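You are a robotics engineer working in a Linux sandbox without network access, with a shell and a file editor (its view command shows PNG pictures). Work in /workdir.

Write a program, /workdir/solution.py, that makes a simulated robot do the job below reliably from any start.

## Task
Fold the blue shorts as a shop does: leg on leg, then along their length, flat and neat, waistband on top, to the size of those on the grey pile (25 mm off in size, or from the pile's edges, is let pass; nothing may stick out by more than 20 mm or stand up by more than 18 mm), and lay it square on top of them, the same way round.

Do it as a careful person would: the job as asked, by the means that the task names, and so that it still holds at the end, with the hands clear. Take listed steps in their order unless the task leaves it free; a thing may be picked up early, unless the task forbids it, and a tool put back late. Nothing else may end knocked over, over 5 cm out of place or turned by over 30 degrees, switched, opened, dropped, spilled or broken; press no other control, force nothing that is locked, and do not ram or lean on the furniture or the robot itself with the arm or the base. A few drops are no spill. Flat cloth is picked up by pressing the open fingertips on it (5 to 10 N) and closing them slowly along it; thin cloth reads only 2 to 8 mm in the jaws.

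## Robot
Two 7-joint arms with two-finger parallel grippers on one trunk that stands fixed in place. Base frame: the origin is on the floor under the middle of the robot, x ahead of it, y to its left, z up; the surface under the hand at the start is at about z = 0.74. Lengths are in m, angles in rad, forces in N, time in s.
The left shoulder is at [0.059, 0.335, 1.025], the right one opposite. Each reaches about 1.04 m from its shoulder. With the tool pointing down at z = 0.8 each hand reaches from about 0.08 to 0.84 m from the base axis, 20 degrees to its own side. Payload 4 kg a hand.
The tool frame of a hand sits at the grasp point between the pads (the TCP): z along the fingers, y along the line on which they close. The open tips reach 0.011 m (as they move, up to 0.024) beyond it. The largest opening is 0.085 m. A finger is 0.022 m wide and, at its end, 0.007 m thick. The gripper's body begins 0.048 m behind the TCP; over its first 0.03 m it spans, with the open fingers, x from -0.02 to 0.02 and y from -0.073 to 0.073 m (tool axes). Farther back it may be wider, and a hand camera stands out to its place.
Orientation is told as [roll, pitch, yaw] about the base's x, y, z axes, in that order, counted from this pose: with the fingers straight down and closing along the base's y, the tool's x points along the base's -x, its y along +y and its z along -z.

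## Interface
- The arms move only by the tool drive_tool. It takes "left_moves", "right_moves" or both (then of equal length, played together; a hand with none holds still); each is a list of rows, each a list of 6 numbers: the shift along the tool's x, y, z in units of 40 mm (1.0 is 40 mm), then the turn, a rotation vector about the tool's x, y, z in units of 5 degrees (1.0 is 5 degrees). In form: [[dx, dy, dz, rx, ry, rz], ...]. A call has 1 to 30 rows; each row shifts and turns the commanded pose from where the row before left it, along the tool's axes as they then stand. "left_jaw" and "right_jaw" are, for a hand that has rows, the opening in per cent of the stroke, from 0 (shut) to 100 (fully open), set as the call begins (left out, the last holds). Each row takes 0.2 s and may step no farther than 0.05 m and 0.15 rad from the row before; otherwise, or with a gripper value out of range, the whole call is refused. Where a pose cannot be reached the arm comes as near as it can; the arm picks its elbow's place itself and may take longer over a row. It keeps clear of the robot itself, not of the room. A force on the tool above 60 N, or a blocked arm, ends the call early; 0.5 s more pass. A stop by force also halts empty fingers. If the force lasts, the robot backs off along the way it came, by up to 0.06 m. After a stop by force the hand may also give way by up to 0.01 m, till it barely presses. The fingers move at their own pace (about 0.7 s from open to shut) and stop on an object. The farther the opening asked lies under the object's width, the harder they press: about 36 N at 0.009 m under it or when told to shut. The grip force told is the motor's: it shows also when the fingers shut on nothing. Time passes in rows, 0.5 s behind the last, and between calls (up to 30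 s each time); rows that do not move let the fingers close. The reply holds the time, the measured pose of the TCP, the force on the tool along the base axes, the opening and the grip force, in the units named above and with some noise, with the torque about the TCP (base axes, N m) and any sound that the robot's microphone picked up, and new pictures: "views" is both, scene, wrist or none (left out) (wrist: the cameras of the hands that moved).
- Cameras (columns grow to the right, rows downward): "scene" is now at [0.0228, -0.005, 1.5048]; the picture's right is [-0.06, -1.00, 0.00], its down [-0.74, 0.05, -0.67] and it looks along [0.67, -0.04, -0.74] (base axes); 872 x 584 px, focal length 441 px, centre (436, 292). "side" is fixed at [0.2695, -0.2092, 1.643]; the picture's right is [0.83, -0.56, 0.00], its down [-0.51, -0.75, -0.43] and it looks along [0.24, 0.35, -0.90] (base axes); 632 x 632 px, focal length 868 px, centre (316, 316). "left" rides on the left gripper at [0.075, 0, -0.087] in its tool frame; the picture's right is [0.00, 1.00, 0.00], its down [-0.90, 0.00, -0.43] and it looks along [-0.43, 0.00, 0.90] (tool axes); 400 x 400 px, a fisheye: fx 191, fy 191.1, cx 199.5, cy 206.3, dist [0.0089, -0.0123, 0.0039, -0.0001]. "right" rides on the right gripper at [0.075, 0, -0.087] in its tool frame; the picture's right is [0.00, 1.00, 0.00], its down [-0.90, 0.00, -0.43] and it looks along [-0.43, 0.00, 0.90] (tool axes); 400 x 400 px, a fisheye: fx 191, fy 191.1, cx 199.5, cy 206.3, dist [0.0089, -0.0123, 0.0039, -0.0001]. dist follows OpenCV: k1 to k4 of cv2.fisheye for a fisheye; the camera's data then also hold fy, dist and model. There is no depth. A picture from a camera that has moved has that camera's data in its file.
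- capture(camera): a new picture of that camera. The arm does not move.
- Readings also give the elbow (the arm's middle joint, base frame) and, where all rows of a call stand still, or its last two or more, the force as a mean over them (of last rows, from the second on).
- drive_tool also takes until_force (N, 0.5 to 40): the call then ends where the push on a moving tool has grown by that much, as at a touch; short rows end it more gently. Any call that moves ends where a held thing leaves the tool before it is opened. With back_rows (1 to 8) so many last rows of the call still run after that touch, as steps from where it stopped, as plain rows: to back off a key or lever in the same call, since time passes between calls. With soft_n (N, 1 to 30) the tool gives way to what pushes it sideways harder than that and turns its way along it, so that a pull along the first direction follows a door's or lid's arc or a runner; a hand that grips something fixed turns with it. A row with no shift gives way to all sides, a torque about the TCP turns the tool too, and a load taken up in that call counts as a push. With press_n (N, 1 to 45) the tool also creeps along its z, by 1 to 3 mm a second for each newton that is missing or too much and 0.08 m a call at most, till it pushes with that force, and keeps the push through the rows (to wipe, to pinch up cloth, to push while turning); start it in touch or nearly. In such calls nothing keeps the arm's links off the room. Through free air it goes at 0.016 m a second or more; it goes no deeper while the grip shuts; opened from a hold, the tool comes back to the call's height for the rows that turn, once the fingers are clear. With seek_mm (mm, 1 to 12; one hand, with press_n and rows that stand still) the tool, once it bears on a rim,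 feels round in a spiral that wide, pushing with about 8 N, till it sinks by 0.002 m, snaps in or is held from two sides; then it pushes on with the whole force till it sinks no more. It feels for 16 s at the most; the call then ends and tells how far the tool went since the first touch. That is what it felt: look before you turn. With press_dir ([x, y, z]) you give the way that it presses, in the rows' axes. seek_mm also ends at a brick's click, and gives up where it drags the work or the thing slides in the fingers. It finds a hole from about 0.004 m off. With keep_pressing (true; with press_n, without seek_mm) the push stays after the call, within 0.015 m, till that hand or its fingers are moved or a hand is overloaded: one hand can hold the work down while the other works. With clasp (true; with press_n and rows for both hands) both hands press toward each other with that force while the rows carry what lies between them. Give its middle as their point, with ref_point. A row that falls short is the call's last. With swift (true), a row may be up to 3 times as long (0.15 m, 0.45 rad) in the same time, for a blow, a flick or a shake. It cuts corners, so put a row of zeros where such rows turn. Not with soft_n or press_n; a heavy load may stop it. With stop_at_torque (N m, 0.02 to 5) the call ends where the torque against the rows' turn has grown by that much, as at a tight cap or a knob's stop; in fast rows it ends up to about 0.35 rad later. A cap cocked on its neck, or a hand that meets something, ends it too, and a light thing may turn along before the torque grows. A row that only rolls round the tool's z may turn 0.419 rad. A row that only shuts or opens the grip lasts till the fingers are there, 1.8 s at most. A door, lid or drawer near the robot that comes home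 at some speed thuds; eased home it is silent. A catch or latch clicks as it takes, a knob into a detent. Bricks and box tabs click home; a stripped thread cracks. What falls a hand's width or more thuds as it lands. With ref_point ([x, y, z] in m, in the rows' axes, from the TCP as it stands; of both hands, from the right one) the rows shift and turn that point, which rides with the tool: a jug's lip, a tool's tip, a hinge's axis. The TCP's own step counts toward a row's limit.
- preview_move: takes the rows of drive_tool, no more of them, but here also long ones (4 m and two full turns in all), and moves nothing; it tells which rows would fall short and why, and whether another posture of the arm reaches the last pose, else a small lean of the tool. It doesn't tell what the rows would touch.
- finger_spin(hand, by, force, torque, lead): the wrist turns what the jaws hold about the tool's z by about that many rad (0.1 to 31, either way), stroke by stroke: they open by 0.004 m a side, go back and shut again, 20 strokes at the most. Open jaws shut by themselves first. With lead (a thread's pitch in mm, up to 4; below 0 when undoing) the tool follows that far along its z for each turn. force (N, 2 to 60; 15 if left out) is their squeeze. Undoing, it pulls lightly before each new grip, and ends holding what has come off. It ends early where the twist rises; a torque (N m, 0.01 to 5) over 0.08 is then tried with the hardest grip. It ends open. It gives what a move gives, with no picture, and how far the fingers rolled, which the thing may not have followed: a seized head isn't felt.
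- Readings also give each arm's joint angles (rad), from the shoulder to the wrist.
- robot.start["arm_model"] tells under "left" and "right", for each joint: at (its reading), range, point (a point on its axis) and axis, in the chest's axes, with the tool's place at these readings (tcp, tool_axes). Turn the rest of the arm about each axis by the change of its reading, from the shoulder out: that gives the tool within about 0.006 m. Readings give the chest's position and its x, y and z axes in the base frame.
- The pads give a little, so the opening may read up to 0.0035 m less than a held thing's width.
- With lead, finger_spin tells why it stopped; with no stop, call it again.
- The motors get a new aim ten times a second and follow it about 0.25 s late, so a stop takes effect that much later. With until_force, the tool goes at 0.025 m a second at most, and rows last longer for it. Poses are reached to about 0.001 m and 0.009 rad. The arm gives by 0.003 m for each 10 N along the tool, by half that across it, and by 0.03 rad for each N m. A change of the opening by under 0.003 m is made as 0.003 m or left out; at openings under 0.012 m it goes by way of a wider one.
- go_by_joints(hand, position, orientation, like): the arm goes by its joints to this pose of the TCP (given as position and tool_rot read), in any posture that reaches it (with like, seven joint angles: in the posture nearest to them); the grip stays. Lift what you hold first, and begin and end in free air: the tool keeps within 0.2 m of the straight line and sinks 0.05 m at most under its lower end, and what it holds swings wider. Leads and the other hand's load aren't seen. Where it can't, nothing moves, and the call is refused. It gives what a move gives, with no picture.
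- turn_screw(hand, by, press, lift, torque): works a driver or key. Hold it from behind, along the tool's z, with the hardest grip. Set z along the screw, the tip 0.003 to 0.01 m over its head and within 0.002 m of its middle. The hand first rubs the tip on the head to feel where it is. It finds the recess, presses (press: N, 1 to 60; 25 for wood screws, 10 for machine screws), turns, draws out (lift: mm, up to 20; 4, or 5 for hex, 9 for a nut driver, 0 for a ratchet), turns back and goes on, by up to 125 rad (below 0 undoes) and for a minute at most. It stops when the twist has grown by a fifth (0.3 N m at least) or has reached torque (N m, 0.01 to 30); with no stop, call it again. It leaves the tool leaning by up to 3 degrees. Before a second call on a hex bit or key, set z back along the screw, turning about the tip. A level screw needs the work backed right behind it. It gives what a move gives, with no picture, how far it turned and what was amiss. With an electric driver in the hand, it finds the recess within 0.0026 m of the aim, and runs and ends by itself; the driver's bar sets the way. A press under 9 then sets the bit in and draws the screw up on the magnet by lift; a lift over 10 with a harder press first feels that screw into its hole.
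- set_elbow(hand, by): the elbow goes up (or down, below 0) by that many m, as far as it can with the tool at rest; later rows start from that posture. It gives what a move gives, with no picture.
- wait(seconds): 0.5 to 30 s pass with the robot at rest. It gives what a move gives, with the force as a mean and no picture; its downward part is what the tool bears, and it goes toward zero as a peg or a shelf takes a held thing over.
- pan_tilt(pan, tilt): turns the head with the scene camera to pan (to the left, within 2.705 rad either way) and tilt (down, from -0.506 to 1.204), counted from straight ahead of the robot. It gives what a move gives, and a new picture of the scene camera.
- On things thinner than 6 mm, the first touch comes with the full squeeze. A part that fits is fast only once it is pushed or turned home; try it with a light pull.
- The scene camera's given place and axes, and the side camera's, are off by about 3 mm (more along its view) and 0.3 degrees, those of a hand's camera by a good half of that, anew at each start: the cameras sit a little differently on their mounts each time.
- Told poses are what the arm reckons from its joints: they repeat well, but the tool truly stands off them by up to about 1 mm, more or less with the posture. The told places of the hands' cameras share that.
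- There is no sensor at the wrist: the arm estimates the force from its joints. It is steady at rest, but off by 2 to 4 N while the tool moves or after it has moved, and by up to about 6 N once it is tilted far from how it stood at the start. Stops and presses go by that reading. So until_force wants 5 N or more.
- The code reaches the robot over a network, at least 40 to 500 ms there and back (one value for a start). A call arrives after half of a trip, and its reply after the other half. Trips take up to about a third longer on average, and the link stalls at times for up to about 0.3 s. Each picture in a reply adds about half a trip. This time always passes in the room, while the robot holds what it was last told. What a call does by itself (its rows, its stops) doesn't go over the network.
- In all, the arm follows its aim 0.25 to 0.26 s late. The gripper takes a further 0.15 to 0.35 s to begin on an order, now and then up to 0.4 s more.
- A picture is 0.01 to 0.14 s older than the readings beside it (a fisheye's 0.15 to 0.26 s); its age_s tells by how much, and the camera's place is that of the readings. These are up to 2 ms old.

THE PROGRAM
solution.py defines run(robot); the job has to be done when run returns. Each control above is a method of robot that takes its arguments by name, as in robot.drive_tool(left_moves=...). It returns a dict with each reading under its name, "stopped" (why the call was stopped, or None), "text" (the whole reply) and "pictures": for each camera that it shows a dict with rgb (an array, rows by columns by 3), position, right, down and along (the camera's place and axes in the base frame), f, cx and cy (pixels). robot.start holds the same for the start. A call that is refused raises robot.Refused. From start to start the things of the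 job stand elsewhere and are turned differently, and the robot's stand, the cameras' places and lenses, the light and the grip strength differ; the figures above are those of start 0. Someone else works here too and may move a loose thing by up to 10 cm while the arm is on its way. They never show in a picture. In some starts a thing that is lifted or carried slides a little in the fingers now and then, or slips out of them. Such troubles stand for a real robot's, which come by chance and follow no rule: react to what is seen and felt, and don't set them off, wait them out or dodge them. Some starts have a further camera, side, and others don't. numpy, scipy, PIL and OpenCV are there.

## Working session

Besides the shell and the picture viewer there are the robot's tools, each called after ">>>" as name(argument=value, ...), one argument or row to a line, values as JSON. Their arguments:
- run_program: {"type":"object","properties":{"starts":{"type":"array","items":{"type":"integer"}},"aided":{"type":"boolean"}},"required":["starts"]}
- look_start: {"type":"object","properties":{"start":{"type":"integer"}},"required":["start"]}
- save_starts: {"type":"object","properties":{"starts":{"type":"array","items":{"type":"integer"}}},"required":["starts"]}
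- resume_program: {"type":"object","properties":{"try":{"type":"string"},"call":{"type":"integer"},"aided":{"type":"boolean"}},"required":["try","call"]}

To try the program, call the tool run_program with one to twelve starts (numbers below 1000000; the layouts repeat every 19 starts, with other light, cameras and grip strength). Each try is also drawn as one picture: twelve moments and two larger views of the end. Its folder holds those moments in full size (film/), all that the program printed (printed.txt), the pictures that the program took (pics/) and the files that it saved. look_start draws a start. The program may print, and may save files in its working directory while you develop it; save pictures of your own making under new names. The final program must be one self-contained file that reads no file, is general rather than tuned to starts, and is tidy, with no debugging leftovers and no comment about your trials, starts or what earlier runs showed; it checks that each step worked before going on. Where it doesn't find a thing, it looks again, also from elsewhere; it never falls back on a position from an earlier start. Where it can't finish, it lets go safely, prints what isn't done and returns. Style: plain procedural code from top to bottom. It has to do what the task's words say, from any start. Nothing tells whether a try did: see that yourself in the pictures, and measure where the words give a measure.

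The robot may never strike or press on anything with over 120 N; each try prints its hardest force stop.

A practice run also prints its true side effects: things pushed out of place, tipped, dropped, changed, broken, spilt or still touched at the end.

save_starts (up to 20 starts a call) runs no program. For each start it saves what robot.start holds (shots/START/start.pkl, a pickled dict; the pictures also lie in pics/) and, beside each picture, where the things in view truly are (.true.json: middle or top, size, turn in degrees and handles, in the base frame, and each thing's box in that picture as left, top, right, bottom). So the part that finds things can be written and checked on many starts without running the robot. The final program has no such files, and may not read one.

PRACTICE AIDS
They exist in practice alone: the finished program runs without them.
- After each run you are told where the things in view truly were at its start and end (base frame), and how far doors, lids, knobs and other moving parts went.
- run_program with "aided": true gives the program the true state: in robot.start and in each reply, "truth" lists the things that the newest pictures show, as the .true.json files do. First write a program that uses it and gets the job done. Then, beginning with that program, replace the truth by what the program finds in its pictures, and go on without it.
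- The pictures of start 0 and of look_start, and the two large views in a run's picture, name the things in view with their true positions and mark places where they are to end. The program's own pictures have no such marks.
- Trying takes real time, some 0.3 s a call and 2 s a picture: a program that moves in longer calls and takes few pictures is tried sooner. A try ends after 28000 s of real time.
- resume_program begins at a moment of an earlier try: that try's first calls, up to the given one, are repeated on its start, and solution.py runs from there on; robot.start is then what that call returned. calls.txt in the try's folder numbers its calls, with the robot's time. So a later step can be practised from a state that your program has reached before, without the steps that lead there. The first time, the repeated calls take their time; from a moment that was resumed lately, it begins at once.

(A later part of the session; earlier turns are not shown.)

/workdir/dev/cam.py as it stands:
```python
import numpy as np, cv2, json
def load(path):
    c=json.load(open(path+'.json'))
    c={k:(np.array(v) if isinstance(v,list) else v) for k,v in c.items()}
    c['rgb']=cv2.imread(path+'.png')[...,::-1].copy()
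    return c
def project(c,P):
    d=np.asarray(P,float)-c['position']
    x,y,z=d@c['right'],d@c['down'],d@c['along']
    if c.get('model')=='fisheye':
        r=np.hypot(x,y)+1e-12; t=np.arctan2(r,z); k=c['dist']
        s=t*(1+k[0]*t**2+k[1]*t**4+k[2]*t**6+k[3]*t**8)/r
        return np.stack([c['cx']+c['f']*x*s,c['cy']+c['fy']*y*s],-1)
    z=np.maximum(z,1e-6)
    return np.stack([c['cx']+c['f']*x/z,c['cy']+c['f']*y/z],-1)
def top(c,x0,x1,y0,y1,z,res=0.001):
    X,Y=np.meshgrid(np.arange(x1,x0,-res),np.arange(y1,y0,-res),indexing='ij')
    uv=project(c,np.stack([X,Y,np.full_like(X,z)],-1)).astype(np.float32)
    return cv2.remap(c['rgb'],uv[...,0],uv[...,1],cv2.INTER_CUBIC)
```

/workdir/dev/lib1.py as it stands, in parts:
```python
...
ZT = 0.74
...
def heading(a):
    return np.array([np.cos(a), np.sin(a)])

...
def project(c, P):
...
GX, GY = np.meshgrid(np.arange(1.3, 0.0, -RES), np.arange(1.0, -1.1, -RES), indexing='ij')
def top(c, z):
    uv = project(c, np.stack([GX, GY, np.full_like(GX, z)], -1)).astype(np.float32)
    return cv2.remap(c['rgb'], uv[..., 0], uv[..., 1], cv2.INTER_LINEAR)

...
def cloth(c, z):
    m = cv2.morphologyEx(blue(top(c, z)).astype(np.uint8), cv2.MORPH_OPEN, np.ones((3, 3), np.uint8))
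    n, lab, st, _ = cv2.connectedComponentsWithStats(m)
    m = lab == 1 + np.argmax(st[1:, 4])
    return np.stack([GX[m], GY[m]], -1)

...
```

>>> run_program(
  starts=[0,15,4,7],
  aided=true,
)

```text
start 0: the program ran to its end; ended at 80 s after 27 calls; force stops 0; side effects: sleep shorts on the floor; picture: runs/003_start0/film.png
truly, at the start (base frame, m): blue shorts middle [0.492, -0.053, 0.769], its own corners (two of the hem, then the upper outer ends) [[0.429, 0.019, 0.748], [0.402, -0.095, 0.741], [0.562, -0.084, 0.742], [0.478, 0.045, 0.745]], the middle of its top edge [0.581, 0.02, 0.742], 20% lying open; folded grey shorts middle [0.49, -0.463, 0.764], turned -97.0 degrees; folded grey shorts middle [0.483, -0.467, 0.748], turned -100.0 degrees
truly, at the end (base frame, m): blue shorts middle [0.588, 0.651, 0.046], its own corners (two of the hem, then the upper outer ends) [[0.451, 0.767, 0.015], [0.623, 0.831, 0.111], [0.637, 0.666, 0.062], [0.494, 0.512, 0.01]], the middle of its top edge [0.589, 0.553, 0.06], 30% lying open; folded grey shorts middle [0.49, -0.463, 0.764], turned -97.0 degrees; folded grey shorts middle [0.483, -0.467, 0.748], turned -100.0 degrees
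3481, 0.858]
right_tool_rot: [-0.007, -0.008, 3.107]
right_force: [0.3, 0.6, 0.4]
right_wrist_torque: [-0.13, -0.09, 0.07]
right_gripper_width: 0.0
right_finger_force: 29.0
right_joint angles: [-0.562, 0.822, -0.902, 1.611, 0.702, 1.073, -0.574]
right_elbow: [0.3139, -0.4991, 1.315]
left joints allow a turn about the tool's z of: [0.0, 0.0]
chest position: [0.0, 0.0, 1.0248]
chest axes: [[1.0, 0.0, 0.0], [0.0, 1.0, 0.0], [0.0, 0.0, 1.0]]
head pan, tilt: [0.0, 0.949]
[ 61.8| 341] length 0.734
[ 65.1| 346]   drive 13 {'views': 'scene'}  ('l', [0.5999, 0.4679, 1.2502], [-0.2, 0.3, -1.9], 0.0) ('r', [0.598, -0.2679, 1.2483], [0.3, -1.6, -1.7], 0.0)
[ 65.1| 346]    TRUTH {'centre': [0.588, 0.651, 0.046], 'top_z': 0.189, 'own_corners': [[0.451, 0.767, 0.015], [0.623, 0.831, 0.111], [0.637, 0.666, 0.062], [0.494, 0.512, 0.01]], 'lies_open': 0.3, 'neck': [0.589, 0.553, 0.06]}
[ 71.1| 355]   drive 20 {'views': 'scene'}  ('l', [0.3974, 0.4671, 0.8028], [-1.9, -0.3, -2.8], 0.0) ('r', [0.4246, -0.2645, 0.8159], [1.3, -1.9, -0.2], 0.0)
[ 71.1| 355]      ! left hand out of reach, approached as far as the arm can: row 19 (row 19: joint 4 at its end (1 is at the shoulder); short by 0.003 m and 0.0 rad)
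[ 71.1| 355]      ! right hand out of reach, approached as far as the arm can: row 19 (row 19: joint 4 at its end (1 is at the shoulder); short by 0.038 m and 0.0 rad)
[ 71.1| 355]    TRUTH {'centre': [0.588, 0.651, 0.046], 'top_z': 0.189, 'own_corners': [[0.451, 0.767, 0.015], [0.623, 0.831, 0.111], [0.637, 0.666, 0.062], [0.494, 0.512, 0.01]], 'lies_open': 0.3, 'neck': [0.589, 0.553, 0.06]}
[ 72.8| 356]   drive 1 {'left_jaw': 70, 'right_jaw': 70}  ('l', [0.3977, 0.4671, 0.8028], [-1.9, -0.3, -2.5], 0.0601) ('r', [0.4247, -0.2646, 0.816], [1.3, -1.8, -0.4], 0.0592)
[ 76.3| 361]   drive 9 {'views': 'both'}  ('l', [0.4208, 0.5502, 1.0203], [-1.7, -0.6, -0.5], 0.0601) ('r', [0.4195, -0.5495, 1.0206], [0.5, -0.5, -0.4], 0.0592)
[ 76.3| 361]    TRUTH {'centre': [0.588, 0.651, 0.046], 'top_z': 0.189, 'own_corners': [[0.451, 0.767, 0.015], [0.623, 0.831, 0.111], [0.637, 0.666, 0.062], [0.494, 0.512, 0.01]], 'lies_open': 0.3, 'neck': [0.589, 0.553, 0.06]}
[ 80.1| 365]   drive 10 {'views': 'wrist'}  ('l', [0.5009, 0.1016, 1.0501], [-3.1, 1.0, -0.6], 0.0601)
[ 80.1| 365]    TRUTH {'centre': [0.588, 0.651, 0.046], 'top_z': 0.189, 'own_corners': [[0.451, 0.767, 0.015], [0.623, 0.831, 0.111], [0.637, 0.666, 0.062], [0.494, 0.512, 0.01]], 'lies_open': 0.3, 'neck': [0.589, 0.553, 0.06]}

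start 15: the program ran to its end; ended at 82 s after 27 calls; force stops 0; side effects: none; picture: runs/003_start15/film.png
truly, at the start (base frame, m): blue shorts middle [0.52, -0.005, 0.769], its own corners (two of the hem, then the upper outer ends) [[0.476, 0.079, 0.748], [0.423, -0.026, 0.741], [0.581, -0.052, 0.742], [0.529, 0.093, 0.745]], the middle of its top edge [0.624, 0.045, 0.742], 20% lying open; folded grey shorts middle [0.646, -0.5, 0.764], turned -66.0 degrees; folded grey shorts middle [0.635, -0.498, 0.748], turned -68.0 degrees
truly, at the end (base frame, m): blue shorts middle [0.563, 0.531, 0.76], its own corners (two of the hem, then the upper outer ends) [[0.496, 0.403, 0.741], [0.599, 0.341, 0.742], [0.662, 0.48, 0.742], [0.524, 0.489, 0.748]], the middle of its top edge [0.619, 0.506, 0.741], 27% lying open; folded grey shorts middle [0.646, -0.5, 0.764], turned -66.0 degrees; folded grey shorts middle [0.635, -0.498, 0.748], turned -68.0 degrees
eft_finger_force: 32.4
left_joint angles: [-0.705, 1.038, -0.435, 1.199, 0.452, 0.997, 0.215]
left_elbow: [0.3311, 0.569, 1.2401]
right_position: [0.5475, -0.3485, 0.8574]
right_tool_rot: [-0.007, -0.004, 3.105]
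right_force: [-0.4, 0.5, -1.5]
right_wrist_torque: [-0.16, -0.15, 0.28]
right_gripper_width: 0.0
right_finger_force: 33.1
right_joint angles: [-0.552, 0.813, -0.88, 1.611, 0.689, 1.058, -0.564]
right_elbow: [0.313, -0.495, 1.3179]
left joints allow a turn about the tool's z of: [3.142, -4.014]
chest position: [0.0, -0.0001, 1.0247]
chest axes: [[1.0, 0.0, 0.0], [0.0, 1.0, 0.0], [0.0, 0.0, 1.0]]
head pan, tilt: [0.0, 0.949]
[ 61.0| 331] length 0.977
[ 64.6| 344]   drive 11 {'views': 'scene'}  ('l', [0.5982, 0.5896, 1.2503], [-1.2, -0.5, -0.2], 0.0) ('r', [0.5977, -0.3895, 1.2476], [1.7, -1.3, -0.1], 0.0)
[ 64.6| 344]    TRUTH {'centre': [0.563, 0.531, 0.76], 'top_z': 0.802, 'own_corners': [[0.496, 0.403, 0.741], [0.599, 0.341, 0.742], [0.662, 0.48, 0.742], [0.524, 0.489, 0.748]], 'lies_open': 0.27, 'neck': [0.619, 0.506, 0.741]}
[ 73.7| 358]   drive 20 {'views': 'scene'}  ('l', [0.3944, 0.5878, 0.8014], [1.1, -1.8, 0.0], 0.0) ('r', [0.4332, -0.3875, 0.8176], [0.9, -0.2, -2.1], 0.0)
[ 73.7| 358]      ! right hand out of reach, approached as far as the arm can: row 19 (row 19: joint 4 at its end (1 is at the shoulder); short by 0.045 m and 0.0 rad)
[ 73.7| 358]    TRUTH {'centre': [0.563, 0.531, 0.76], 'top_z': 0.802, 'own_corners': [[0.496, 0.403, 0.741], [0.599, 0.341, 0.742], [0.662, 0.48, 0.742], [0.524, 0.489, 0.748]], 'lies_open': 0.27, 'neck': [0.619, 0.506, 0.741]}
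[ 75.4| 359]   drive 1 {'left_jaw': 70, 'right_jaw': 70}  ('l', [0.3944, 0.5881, 0.8015], [0.8, -1.9, -0.1], 0.0595) ('r', [0.4331, -0.3875, 0.8176], [0.9, -0.2, -2.1], 0.06)
[ 77.8| 363]   drive 7 {'views': 'both'}  ('l', [0.4202, 0.5508, 1.0201], [0.0, -0.3, -1.1], 0.0595) ('r', [0.4193, -0.5494, 1.0198], [0.4, -0.3, -1.2], 0.06)
[ 77.8| 363]    TRUTH {'centre': [0.563, 0.531, 0.76], 'top_z': 0.802, 'own_corners': [[0.496, 0.403, 0.741], [0.599, 0.341, 0.742], [0.662, 0.48, 0.742], [0.524, 0.489, 0.748]], 'lies_open': 0.27, 'neck': [0.619, 0.506, 0.741]}
[ 81.5| 367]   drive 10 {'views': 'wrist'}  ('l', [0.4984, 0.101, 1.0504], [-0.3, -3.2, -1.9], 0.0595)
[ 81.5| 367]    TRUTH {'centre': [0.563, 0.531, 0.76], 'top_z': 0.802, 'own_corners': [[0.496, 0.403, 0.741], [0.599, 0.341, 0.742], [0.662, 0.48, 0.742], [0.524, 0.489, 0.748]], 'lies_open': 0.27, 'neck': [0.619, 0.506, 0.741]}

start 4: the program crashed; ended at 58 s after 16 calls; force stops 0; side effects: sleep shorts on the floor; picture: runs/003_start4/film.png
truly, at the start (base frame, m): blue shorts middle [0.48, -0.085, 0.769], its own corners (two of the hem, then the upper outer ends) [[0.454, 0.006, 0.748], [0.381, -0.085, 0.741], [0.53, -0.144, 0.742], [0.509, 0.009, 0.745]], the middle of its top edge [0.592, -0.058, 0.742], 20% lying open; folded grey shorts middle [0.409, -0.483, 0.764], turned -91.0 degrees; folded grey shorts middle [0.401, -0.494, 0.748], turned -94.0 degrees
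truly, at the end (base frame, m): blue shorts middle [0.59, 0.586, 0.018], its own corners (two of the hem, then the upper outer ends) [[0.434, 0.658, 0.013], [0.505, 0.641, 0.022], [0.73, 0.607, 0.029], [0.592, 0.45, 0.017]], the middle of its top edge [0.698, 0.552, 0.05], 36% lying open; folded grey shorts middle [0.409, -0.483, 0.764], turned -91.0 degrees; folded grey shorts middle [0.401, -0.494, 0.748], turned -94.0 degrees
ht_tool_rot: [3.025, 1.372, -0.07]
right_force: [-5.1, -5.9, -2.9]
right_wrist_torque: [-0.08, -0.46, 0.72]
right_gripper_width: 0.0
right_finger_force: 29.8
right_joint angles: [1.321, 1.864, -0.141, 0.072, 2.007, 1.381, -1.969]
right_elbow: [0.165, 0.0589, 0.9041]
right joints allow a turn about the tool's z of: [1.047, -5.061]
chest position: [-0.0001, 0.0, 1.0248]
chest axes: [[1.0, 0.0, 0.0], [0.0, 1.0, 0.0], [0.0, 0.0, 1.0]]
head pan, tilt: [0.002, 0.949]
stops so far: 1
[ 43.8| 297]   drive 1 {'left_jaw': 70}  ('l', [0.5465, 0.5517, 0.857], [0.6, -0.8, -1.1], 0.0595)
[ 50.6| 312]   drive 29 {}  ('r', [0.55, 0.3293, 1.47], [-1.1, -1.1, -0.6], 0.0) ('l', [0.4173, 0.5503, 1.017], [2.6, -0.6, -0.5], 0.0595)
[ 51.8| 316]   drive 2 {'views': 'both'}  ('r', [0.5498, 0.3294, 1.47], [-1.5, -1.1, -0.3], 0.0) ('l', [0.4175, 0.5503, 1.0169], [2.7, -0.7, -0.5], 0.0595)
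[ 51.8| 316]    TRUTH {'centre': [0.59, 0.586, 0.018], 'top_z': 0.066, 'own_corners': [[0.434, 0.658, 0.013], [0.505, 0.641, 0.022], [0.73, 0.607, 0.029], [0.592, 0.45, 0.017]], 'lies_open': 0.36, 'neck': [0.698, 0.552, 0.05]}
[ 57.3| 324]   drive 22 {'views': 'scene'}  ('r', [0.5489, -0.35, 0.8572], [-0.2, -0.2, 0.3], 0.0)
[ 57.3| 324]    TRUTH {'centre': [0.59, 0.586, 0.018], 'top_z': 0.066, 'own_corners': [[0.434, 0.658, 0.013], [0.505, 0.641, 0.022], [0.73, 0.607, 0.029], [0.592, 0.45, 0.017]], 'lies_open': 0.36, 'neck': [0.698, 0.552, 0.05]}
Traceback (most recent call last):
  File "solution.py", line 188, in run
    far, inw = trail(robot, 'right', 0.55, 0.33, -0.35)
               ~~~~~^^^^^^^^^^^^^^^^^^^^^^^^^^^^^^^^^^^
  File "solution.py", line 168, in trail
    P = cloth(r['pictures']['scene'], ZT + 0.005)
  File "solution.py", line 142, in cloth
    m = lab == 1 + np.argmax(st[1:, 4])
                   ~~~~~~~~~^^^^^^^^^^^
ValueError: attempt to get argmax of an empty sequence

start 7: the program ran to its end; ended at 88 s after 27 calls; force stops 0; side effects: none; picture: runs/003_start7/film.png
truly, at the start (base frame, m): blue shorts middle [0.508, -0.066, 0.769], its own corners (two of the hem, then the upper outer ends) [[0.438, -0.002, 0.748], [0.424, -0.119, 0.741], [0.581, -0.089, 0.742], [0.483, 0.029, 0.745]], the middle of its top edge [0.589, 0.017, 0.742], 20% lying open; folded grey shorts middle [0.455, -0.498, 0.764], turned -98.0 degrees; folded grey shorts middle [0.448, -0.501, 0.748], turned -101.0 degrees
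truly, at the end (base frame, m): blue shorts middle [0.561, 0.536, 0.764], its own corners (two of the hem, then the upper outer ends) [[0.515, 0.413, 0.746], [0.598, 0.355, 0.742], [0.646, 0.497, 0.742], [0.505, 0.494, 0.746]], the middle of its top edge [0.55, 0.513, 0.742], 23% lying open; folded grey shorts middle [0.455, -0.498, 0.764], turned -98.0 degrees; folded grey shorts middle [0.448, -0.501, 0.748], turned -101.0 degrees
h: 0.0
left_finger_force: 31.5
left_joint angles: [-0.452, 1.004, 0.141, 1.199, -0.143, 0.951, 0.611]
left_elbow: [0.3771, 0.49, 1.2499]
right_position: [0.5475, -0.3487, 0.8579]
right_tool_rot: [0.0, -0.002, 3.112]
right_force: [1.8, -1.1, -0.2]
right_wrist_torque: [0.15, 0.2, 0.09]
right_gripper_width: 0.0
right_finger_force: 31.0
right_joint angles: [-0.525, 0.791, -0.831, 1.613, 0.654, 1.038, -0.532]
right_elbow: [0.312, -0.4851, 1.324]
left joints allow a turn about the tool's z of: [3.142, -4.189]
chest position: [-0.0001, -0.0, 1.0249]
chest axes: [[1.0, 0.0, 0.0], [0.0, 1.0, 0.0], [0.0, 0.0, 1.0]]
head pan, tilt: [-0.002, 0.949]
[ 64.8| 365] length 0.987
[ 68.7| 377]   drive 11 {'views': 'scene'}  ('l', [0.6003, 0.5932, 1.2493], [-2.2, 0.3, 0.8], 0.0) ('r', [0.5976, -0.3937, 1.2479], [0.1, 0.1, 0.3], 0.0)
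[ 68.7| 377]    TRUTH {'centre': [0.561, 0.536, 0.764], 'top_z': 0.812, 'own_corners': [[0.515, 0.413, 0.746], [0.598, 0.355, 0.742], [0.646, 0.497, 0.742], [0.505, 0.494, 0.746]], 'lies_open': 0.23, 'neck': [0.55, 0.513, 0.742]}
[ 77.4| 388]   drive 20 {'views': 'scene'}  ('l', [0.3944, 0.5937, 0.8012], [-1.1, -0.9, 1.4], 0.0) ('r', [0.4339, -0.393, 0.8176], [0.9, -0.8, 0.3], 0.0)
[ 77.4| 388]      ! right hand out of reach, approached as far as the arm can: row 19 (row 19: joint 4 at its end (1 is at the shoulder); short by 0.045 m and 0.0 rad)
[ 77.4| 388]    TRUTH {'centre': [0.561, 0.536, 0.764], 'top_z': 0.812, 'own_corners': [[0.515, 0.413, 0.746], [0.598, 0.355, 0.742], [0.646, 0.497, 0.742], [0.505, 0.494, 0.746]], 'lies_open': 0.23, 'neck': [0.55, 0.513, 0.742]}
[ 79.6| 390]   drive 1 {'left_jaw': 70, 'right_jaw': 70}  ('l', [0.3945, 0.5934, 0.8013], [-2.0, 0.0, 1.4], 0.0599) ('r', [0.4339, -0.393, 0.8176], [0.8, -0.6, 0.3], 0.0592)
[ 83.2| 395]   drive 6 {'views': 'both'}  ('l', [0.4199, 0.5512, 1.0193], [-1.0, 0.4, 0.1], 0.0599) ('r', [0.4204, -0.55, 1.02], [0.7, 0.1, 0.0], 0.0592)
[ 83.2| 395]    TRUTH {'centre': [0.561, 0.536, 0.764], 'top_z': 0.812, 'own_corners': [[0.515, 0.413, 0.746], [0.598, 0.355, 0.742], [0.646, 0.497, 0.742], [0.505, 0.494, 0.746]], 'lies_open': 0.23, 'neck': [0.55, 0.513, 0.742]}
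[ 87.6| 402]   drive 10 {'views': 'wrist'}  ('l', [0.5009, 0.1028, 1.0526], [-1.6, -1.3, -0.8], 0.0599)
[ 87.6| 402]    TRUTH {'centre': [0.561, 0.536, 0.764], 'top_z': 0.812, 'own_corners': [[0.515, 0.413, 0.746], [0.598, 0.355, 0.742], [0.646, 0.497, 0.742], [0.505, 0.494, 0.746]], 'lies_open': 0.23, 'neck': [0.55, 0.513, 0.742]}
```

```bash
cd /workdir; grep '^\[' runs/003_start0/printed.txt | cut -c1-260 | head -28; echo;  grep '^\[' runs/003_start4/printed.txt | cut -c1-300 | head -22
```

```text
[  5.3|   6]   drive 23 {}  ('l', [0.4197, 0.5507, 1.0206], [0.6, 1.3, 0.0], 0.0853) ('r', [0.4199, -0.5504, 1.0198], [1.5, -1.1, -0.4], 0.0853)
[  6.5|   9] heap [0.491, -0.042] 0
[ 10.7|  15]   drive 13 {'left_jaw': 100.00000000000001, 'views': 'wrist'}  ('l', [0.4923, -0.0406, 0.8877], [-0.9, 0.3, -1.5], 0.0853)
[ 12.2|  20]   drive 3 {}  ('l', [0.4926, -0.0411, 0.7881], [0.6, 0.7, 1.9], 0.0853)
[ 13.4|  30]   drive 3 {'press_n': 7}  ('l', [0.4928, -0.0409, 0.7842], [0.2, 0.3, 0.0], 0.0853)
[ 16.2|  62]   drive 1 {'press_n': 7, 'views': 'wrist', 'left_jaw': 0}  ('l', [0.4942, -0.0417, 0.7849], [-0.6, 1.8, 8.5], 0.0136)
[ 21.1| 111]   drive 17 {'views': 'both'}  ('l', [0.5507, -0.1544, 1.4619], [0.4, -3.8, -4.1], 0.0125) ('r', [0.4197, -0.5504, 1.0197], [0.8, -0.7, -0.3], 0.0853)
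[ 21.1| 111]    TRUTH {'centre': [0.583, -0.188, 1.396], 'top_z': 1.501, 'own_corners': [[0.628, -0.249, 1.292], [0.533, -0.19, 1.221], [0.674, -0.242, 1.328], [0.62, -0.225, 1.363]], 'lies_open': 0.14, 'neck': [0.637, -0.139, 1.33]}
[ 26.4| 165]   drive 22 {'views': 'scene'}  ('l', [0.5541, 0.5509, 0.8601], [0.9, 0.1, -2.0], 0.0116)
[ 26.4| 165]    TRUTH {'centre': [0.567, 0.517, 0.787], 'top_z': 0.886, 'own_corners': [[0.519, 0.402, 0.752], [0.597, 0.321, 0.75], [0.642, 0.496, 0.742], [0.529, 0.493, 0.747]], 'lies_open': 0.2, 'neck': [0.548, 0.557, 0.728]}
[ 26.4| 165] tip [0.613, 0.343] 0.221
[ 26.4| 165] NO POSE right [0.61, 0.368, 0.766]
[ 34.5| 245]   drive 20 {'right_jaw': 70.58823529411765, 'views': 'wrist'}  ('r', [0.5846, 0.3426, 0.8564], [-2.5, -2.5, -3.1], 0.0603)
[ 34.5| 245]      ! right hand out of reach, approached as far as the arm can: row 20 (row 20: joint 4 at its end (1 is at the shoulder); short by 0.025 m and 0.052 rad)
[ 35.8| 256]   drive 3 {}  ('r', [0.5847, 0.3427, 0.8526], [-2.5, -2.5, -2.7], 0.0603)
[ 35.8| 256]      ! right hand out of reach, approached as far as the arm can: row 1 (row 1: joint 4 at its end (1 is at the shoulder); short by 0.032 m and 0.017 rad)
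[ 37.9| 272]   drive 3 {'press_n': 7}  ('r', [0.5854, 0.3397, 0.8399], [-0.2, -3.8, -4.9], 0.0603)
[ 37.9| 272]      ! right hand out of reach, approached as far as the arm can: row 3 (row 3: joint 4 at its end (1 is at the shoulder); short by 0.0 m and 0.0 rad)
[ 39.5| 286]   drive 1 {'press_n': 7, 'views': 'wrist', 'right_jaw': 0}  ('r', [0.5846, 0.3394, 0.8382], [-1.8, -2.0, -4.4], 0.0)
[ 41.2| 301]   drive 1 {'left_jaw': 70}  ('l', [0.5541, 0.5509, 0.8599], [0.3, -0.1, -2.7], 0.0596)
[ 47.9| 322]   drive 29 {}  ('r', [0.553, 0.3286, 1.4717], [-2.5, -2.1, -1.7], 0.0) ('l', [0.4236, 0.5512, 1.0194], [0.5, -0.1, 0.6], 0.0596)
[ 48.7| 327]   drive 1 {'views': 'both'}  ('r', [0.5529, 0.3285, 1.4719], [-2.5, -2.1, -1.7], 0.0) ('l', [0.4238, 0.5511, 1.0191], [0.6, -0.1, 0.7], 0.0596)
[ 48.7| 327]    TRUTH {'centre': [0.588, 0.651, 0.046], 'top_z': 0.189, 'own_corners': [[0.451, 0.767, 0.015], [0.623, 0.831, 0.111], [0.637, 0.666, 0.062], [0.494, 0.512, 0.01]], 'lies_open': 0.3, 'neck': [0.589, 0.553, 0.06]}
[ 54.0| 332]   drive 22 {'views': 'scene'}  ('r', [0.5456, -0.3481, 0.8579], [-0.3, -0.6, 0.7], 0.0)
[ 54.0| 332]    TRUTH {'centre': [0.588, 0.651, 0.046], 'top_z': 0.189, 'own_corners': [[0.451, 0.767, 0.015], [0.623, 0.831, 0.111], [0.637, 0.666, 0.062], [0.494, 0.512, 0.01]], 'lies_open': 0.3, 'neck': [0.589, 0.553, 0.06]}
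[ 54.0| 332] tip [0.25, 0.343] 0.76
[ 56.9| 336]   drive 7 {'left_jaw': 70.58823529411765, 'views': 'wrist'}  ('l', [0.2495, 0.3205, 0.8633], [-0.9, 0.3, -1.9], 0.0596)
[ 58.9| 337]   drive 3 {}  ('l', [0.2497, 0.3203, 0.861], [-1.5, 1.8, -1.1], 0.0596)

[  5.4|   6]   drive 23 {}  ('l', [0.4193, 0.5505, 1.0214], [0.3, -1.1, -1.1], 0.0853) ('r', [0.4194, -0.5501, 1.0203], [-0.2, -0.8, 0.1], 0.0853)
[  7.0|  10] heap [0.486, -0.088] 1
[ 11.5|  16]   drive 14 {'left_jaw': 100.00000000000001, 'views': 'wrist'}  ('l', [0.4869, -0.0875, 0.8873], [-0.1, -0.4, 1.1], 0.0853)
[ 13.0|  21]   drive 3 {}  ('l', [0.487, -0.087, 0.7885], [1.7, 0.1, 1.8], 0.0853)
[ 14.3|  34]   drive 3 {'press_n': 7}  ('l', [0.4869, -0.0874, 0.7845], [2.8, 0.1, 4.0], 0.0853)
[ 17.2|  67]   drive 1 {'press_n': 7, 'views': 'wrist', 'left_jaw': 0}  ('l', [0.4865, -0.0892, 0.7856], [-1.2, -1.5, 9.0], 0.0129)
[ 22.2| 113]   drive 17 {'views': 'both'}  ('l', [0.5488, -0.1517, 1.4636], [2.7, -2.5, -3.2], 0.0109) ('r', [0.4195, -0.5502, 1.0206], [-0.4, -0.2, 0.4], 0.0853)
[ 22.2| 113]    TRUTH {'centre': [0.575, -0.188, 1.376], 'top_z': 1.491, 'own_corners': [[0.526, -0.194, 1.249], [0.521, -0.225, 1.212], [0.6, -0.294, 1.307], [0.624, -0.183, 1.338]], 'lies_open': 0.13, 'neck': [0.683, -0.205, 1.342]}
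[ 28.5| 172]   drive 22 {'views': 'scene'}  ('l', [0.5475, 0.5507, 0.8571], [1.3, 0.4, -1.6], 0.0099)
[ 28.5| 172]    TRUTH {'centre': [0.547, 0.501, 0.778], 'top_z': 0.881, 'own_corners': [[0.497, 0.381, 0.742], [0.541, 0.325, 0.742], [0.655, 0.456, 0.742], [0.531, 0.478, 0.747]], 'lies_open': 0.23, 'neck': [0.607, 0.508, 0.699]}
[ 28.5| 172] tip [0.561, 0.322] 0.232
[ 28.5| 172] NO POSE right [0.564, 0.347, 0.766]
[ 36.7| 243]   drive 20 {'right_jaw': 70.58823529411765, 'views': 'wrist'}  ('r', [0.5441, 0.3469, 0.8539], [-5.1, -6.6, -2.9], 0.0605)
[ 38.3| 255]   drive 3 {}  ('r', [0.544, 0.3455, 0.8436], [-4.0, -6.1, -2.6], 0.0605)
[ 38.3| 255]      ! right hand out of reach, approached as far as the arm can: row 1 (row 1: joint 4 at its end (1 is at the shoulder); short by 0.023 m and 0.0 rad)
[ 39.7| 263]   drive 3 {'press_n': 7} stopped in row 3 (right hand): the arm was blocked; the commanded pose is now the measured one ('r', [0.5316, 0.3609, 0.8531], [-5.1, -5.7, -3.0], 0.0605)
[ 39.7| 263]      ! right hand out of reach, approached as far as the arm can: row 3 (row 3: joint 4 at its end (1 is at the shoulder); short by 0.0 m and 0.0 rad)
[ 41.2| 275]   drive 1 {'press_n': 7, 'views': 'wrist', 'right_jaw': 0}  ('r', [0.5316, 0.361, 0.8531], [-5.1, -5.9, -2.9], 0.0)
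[ 43.8| 297]   drive 1 {'left_jaw': 70}  ('l', [0.5465, 0.5517, 0.857], [0.6, -0.8, -1.1], 0.0595)
[ 50.6| 312]   drive 29 {}  ('r', [0.55, 0.3293, 1.47], [-1.1, -1.1, -0.6], 0.0) ('l', [0.4173, 0.5503, 1.017], [2.6, -0.6, -0.5], 0.0595)
[ 51.8| 316]   drive 2 {'views': 'both'}  ('r', [0.5498, 0.3294, 1.47], [-1.5, -1.1, -0.3], 0.0) ('l', [0.4175, 0.5503, 1.0169], [2.7, -0.7, -0.5], 0.0595)
[ 51.8| 316]    TRUTH {'centre': [0.59, 0.586, 0.018], 'top_z': 0.066, 'own_corners': [[0.434, 0.658, 0.013], [0.505, 0.641, 0.022], [0.73, 0.607, 0.029], [0.592, 0.45, 0.017]], 'lies_open': 0.36, 'neck': [0.698, 0.552, 0.05]}
```

View /workdir/runs/003_start0/film.png

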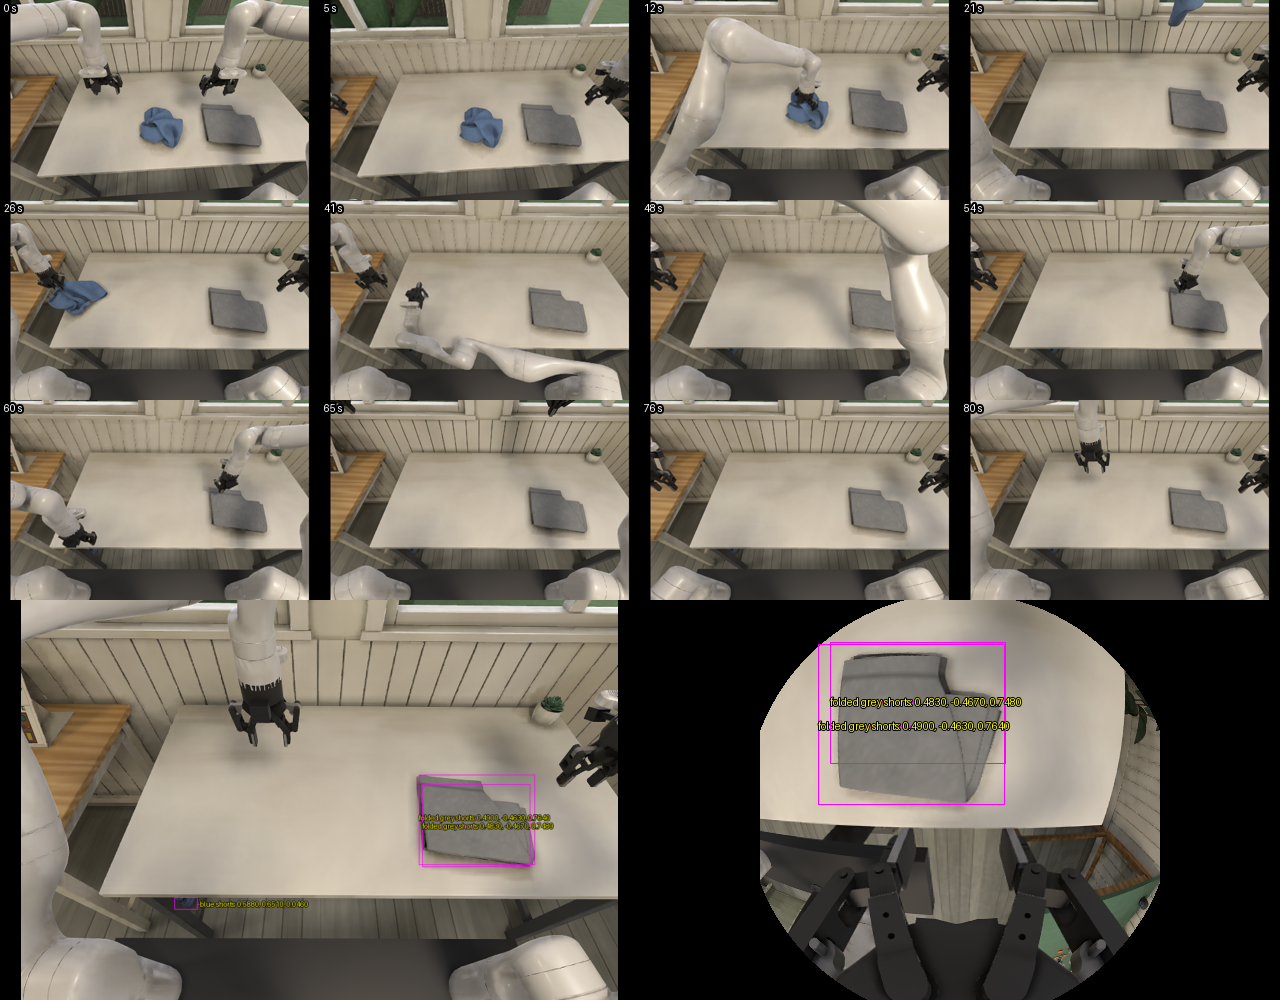

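```bash
cd /workdir; cat > dev/t_table.py <<'E'
import sys; sys.path.insert(0,'dev')
exec(open('dev/lib1.py').read())
from cam import load
def find_table(c, heap):
    g = np.log(cv2.GaussianBlur(c['rgb'].astype(np.float32).mean(2), (0, 0), 1.2) + 8)
    edge = np.hypot(cv2.Sobel(g, cv2.CV_32F, 1, 0), cv2.Sobel(g, cv2.CV_32F, 0, 1)) / 8
    uv = project(c, np.stack([GX, GY, np.full_like(GX, ZT)], -1)).astype(np.float32)
    look = lambda a, b: cv2.remap(a, uv[..., 0], uv[..., 1], cv2.INTER_LINEAR, borderValue=b)
    E, G = look(edge, 1.), look(g, 0.)
    ring = abs(np.hypot(GX - heap[0], GY - heap[1]) - 0.2) < 0.04
    level = np.percentile(G[ring], 70)
    m = cv2.morphologyEx(((E < 0.018) & (G > level - 0.55)).astype(np.uint8), cv2.MORPH_OPEN, np.ones((7, 7), np.uint8))
    n, lab = cv2.connectedComponents(m, connectivity=4)
    m = lab == 1 + np.argmax(np.bincount(lab[ring], minlength=n)[1:])
    s = cv2.GaussianBlur(m.astype(np.float32), (0, 0), 3)
    N = -np.stack([cv2.Sobel(s, cv2.CV_32F, 0, 1), cv2.Sobel(s, cv2.CV_32F, 1, 0)], -1)
    rim = m & ~cv2.erode(m.astype(np.uint8), np.ones((3, 3), np.uint8)).astype(bool)
    P, N = np.stack([GX[rim], GY[rim]], -1), N[rim] / (np.linalg.norm(N[rim], axis=1, keepdims=True) + 1e-9)
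    def line(n, least):
        d = (P - heap)[N @ n > 0.9] @ n
        hist, at = np.histogram(d, np.arange(-1.2, -least, 0.004))
        hist = np.convolve(hist, [1, 2, 1], 'same')
        return hist.max(), at[hist.argmax()] + 0.002 + heap @ n
    a = max(np.radians(np.arange(-70, 70, 0.5)), key=lambda a: line(heading(a), 0.1)[0])
    return a, line(heading(a), 0.1)[1], -line(heading(a - np.pi / 2), 0.25)[1], m
if __name__=='__main__':
    ims=[]
    for s in range(19):
        c=load(f'shots/{s}/pics/000_scene')
        heap=cloth(c,ZT+0.03).mean(0)
        t=time.time(); a,xn,yl,m=find_table(c,heap); print(s,np.degrees(a).round(1),round(xn,3),round(yl,3),round(time.time()-t,2))
        im=top(c,ZT)[...,::-1].copy(); im[m,0]//=2
        U=GX*np.cos(a)+GY*np.sin(a); V=-GX*np.sin(a)+GY*np.cos(a)
        im[(abs(U-xn)<0.004)|(abs(V-yl)<0.004)]=(0,0,255)
        ims.append(cv2.resize(im,None,fx=.4,fy=.4,interpolation=cv2.INTER_AREA))
    ims.append(ims[0]*0)
    cv2.imwrite('dev/v.png',np.vstack([np.hstack(ims[i*4:i*4+4]) for i in range(5)]))
E
python3 dev/t_table.py
```

```text
0 -0.5 0.271 0.556 0.07
1 0.0 0.273 0.548 0.06
2 -45.0 0.473 0.547 0.06
3 0.5 0.273 0.344 0.06
4 0.0 0.221 0.487 0.06
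5 0.0 0.371 0.383 0.06
6 0.5 0.223 0.382 0.07
7 0.0 0.223 0.593 0.07
8 -0.5 0.315 0.687 0.07
9 0.5 0.317 0.783 0.07
10 -0.5 0.476 0.45 0.07
11 0.0 0.381 0.445 0.06
12 0.0 0.378 0.397 0.06
13 0.0 0.316 0.897 0.07
14 0.0 0.416 0.491 0.06
15 0.0 0.324 0.595 0.06
16 0.0 0.323 0.446 0.06
17 0.0 0.222 0.889 0.07
18 0.5 0.374 0.482 0.06
```

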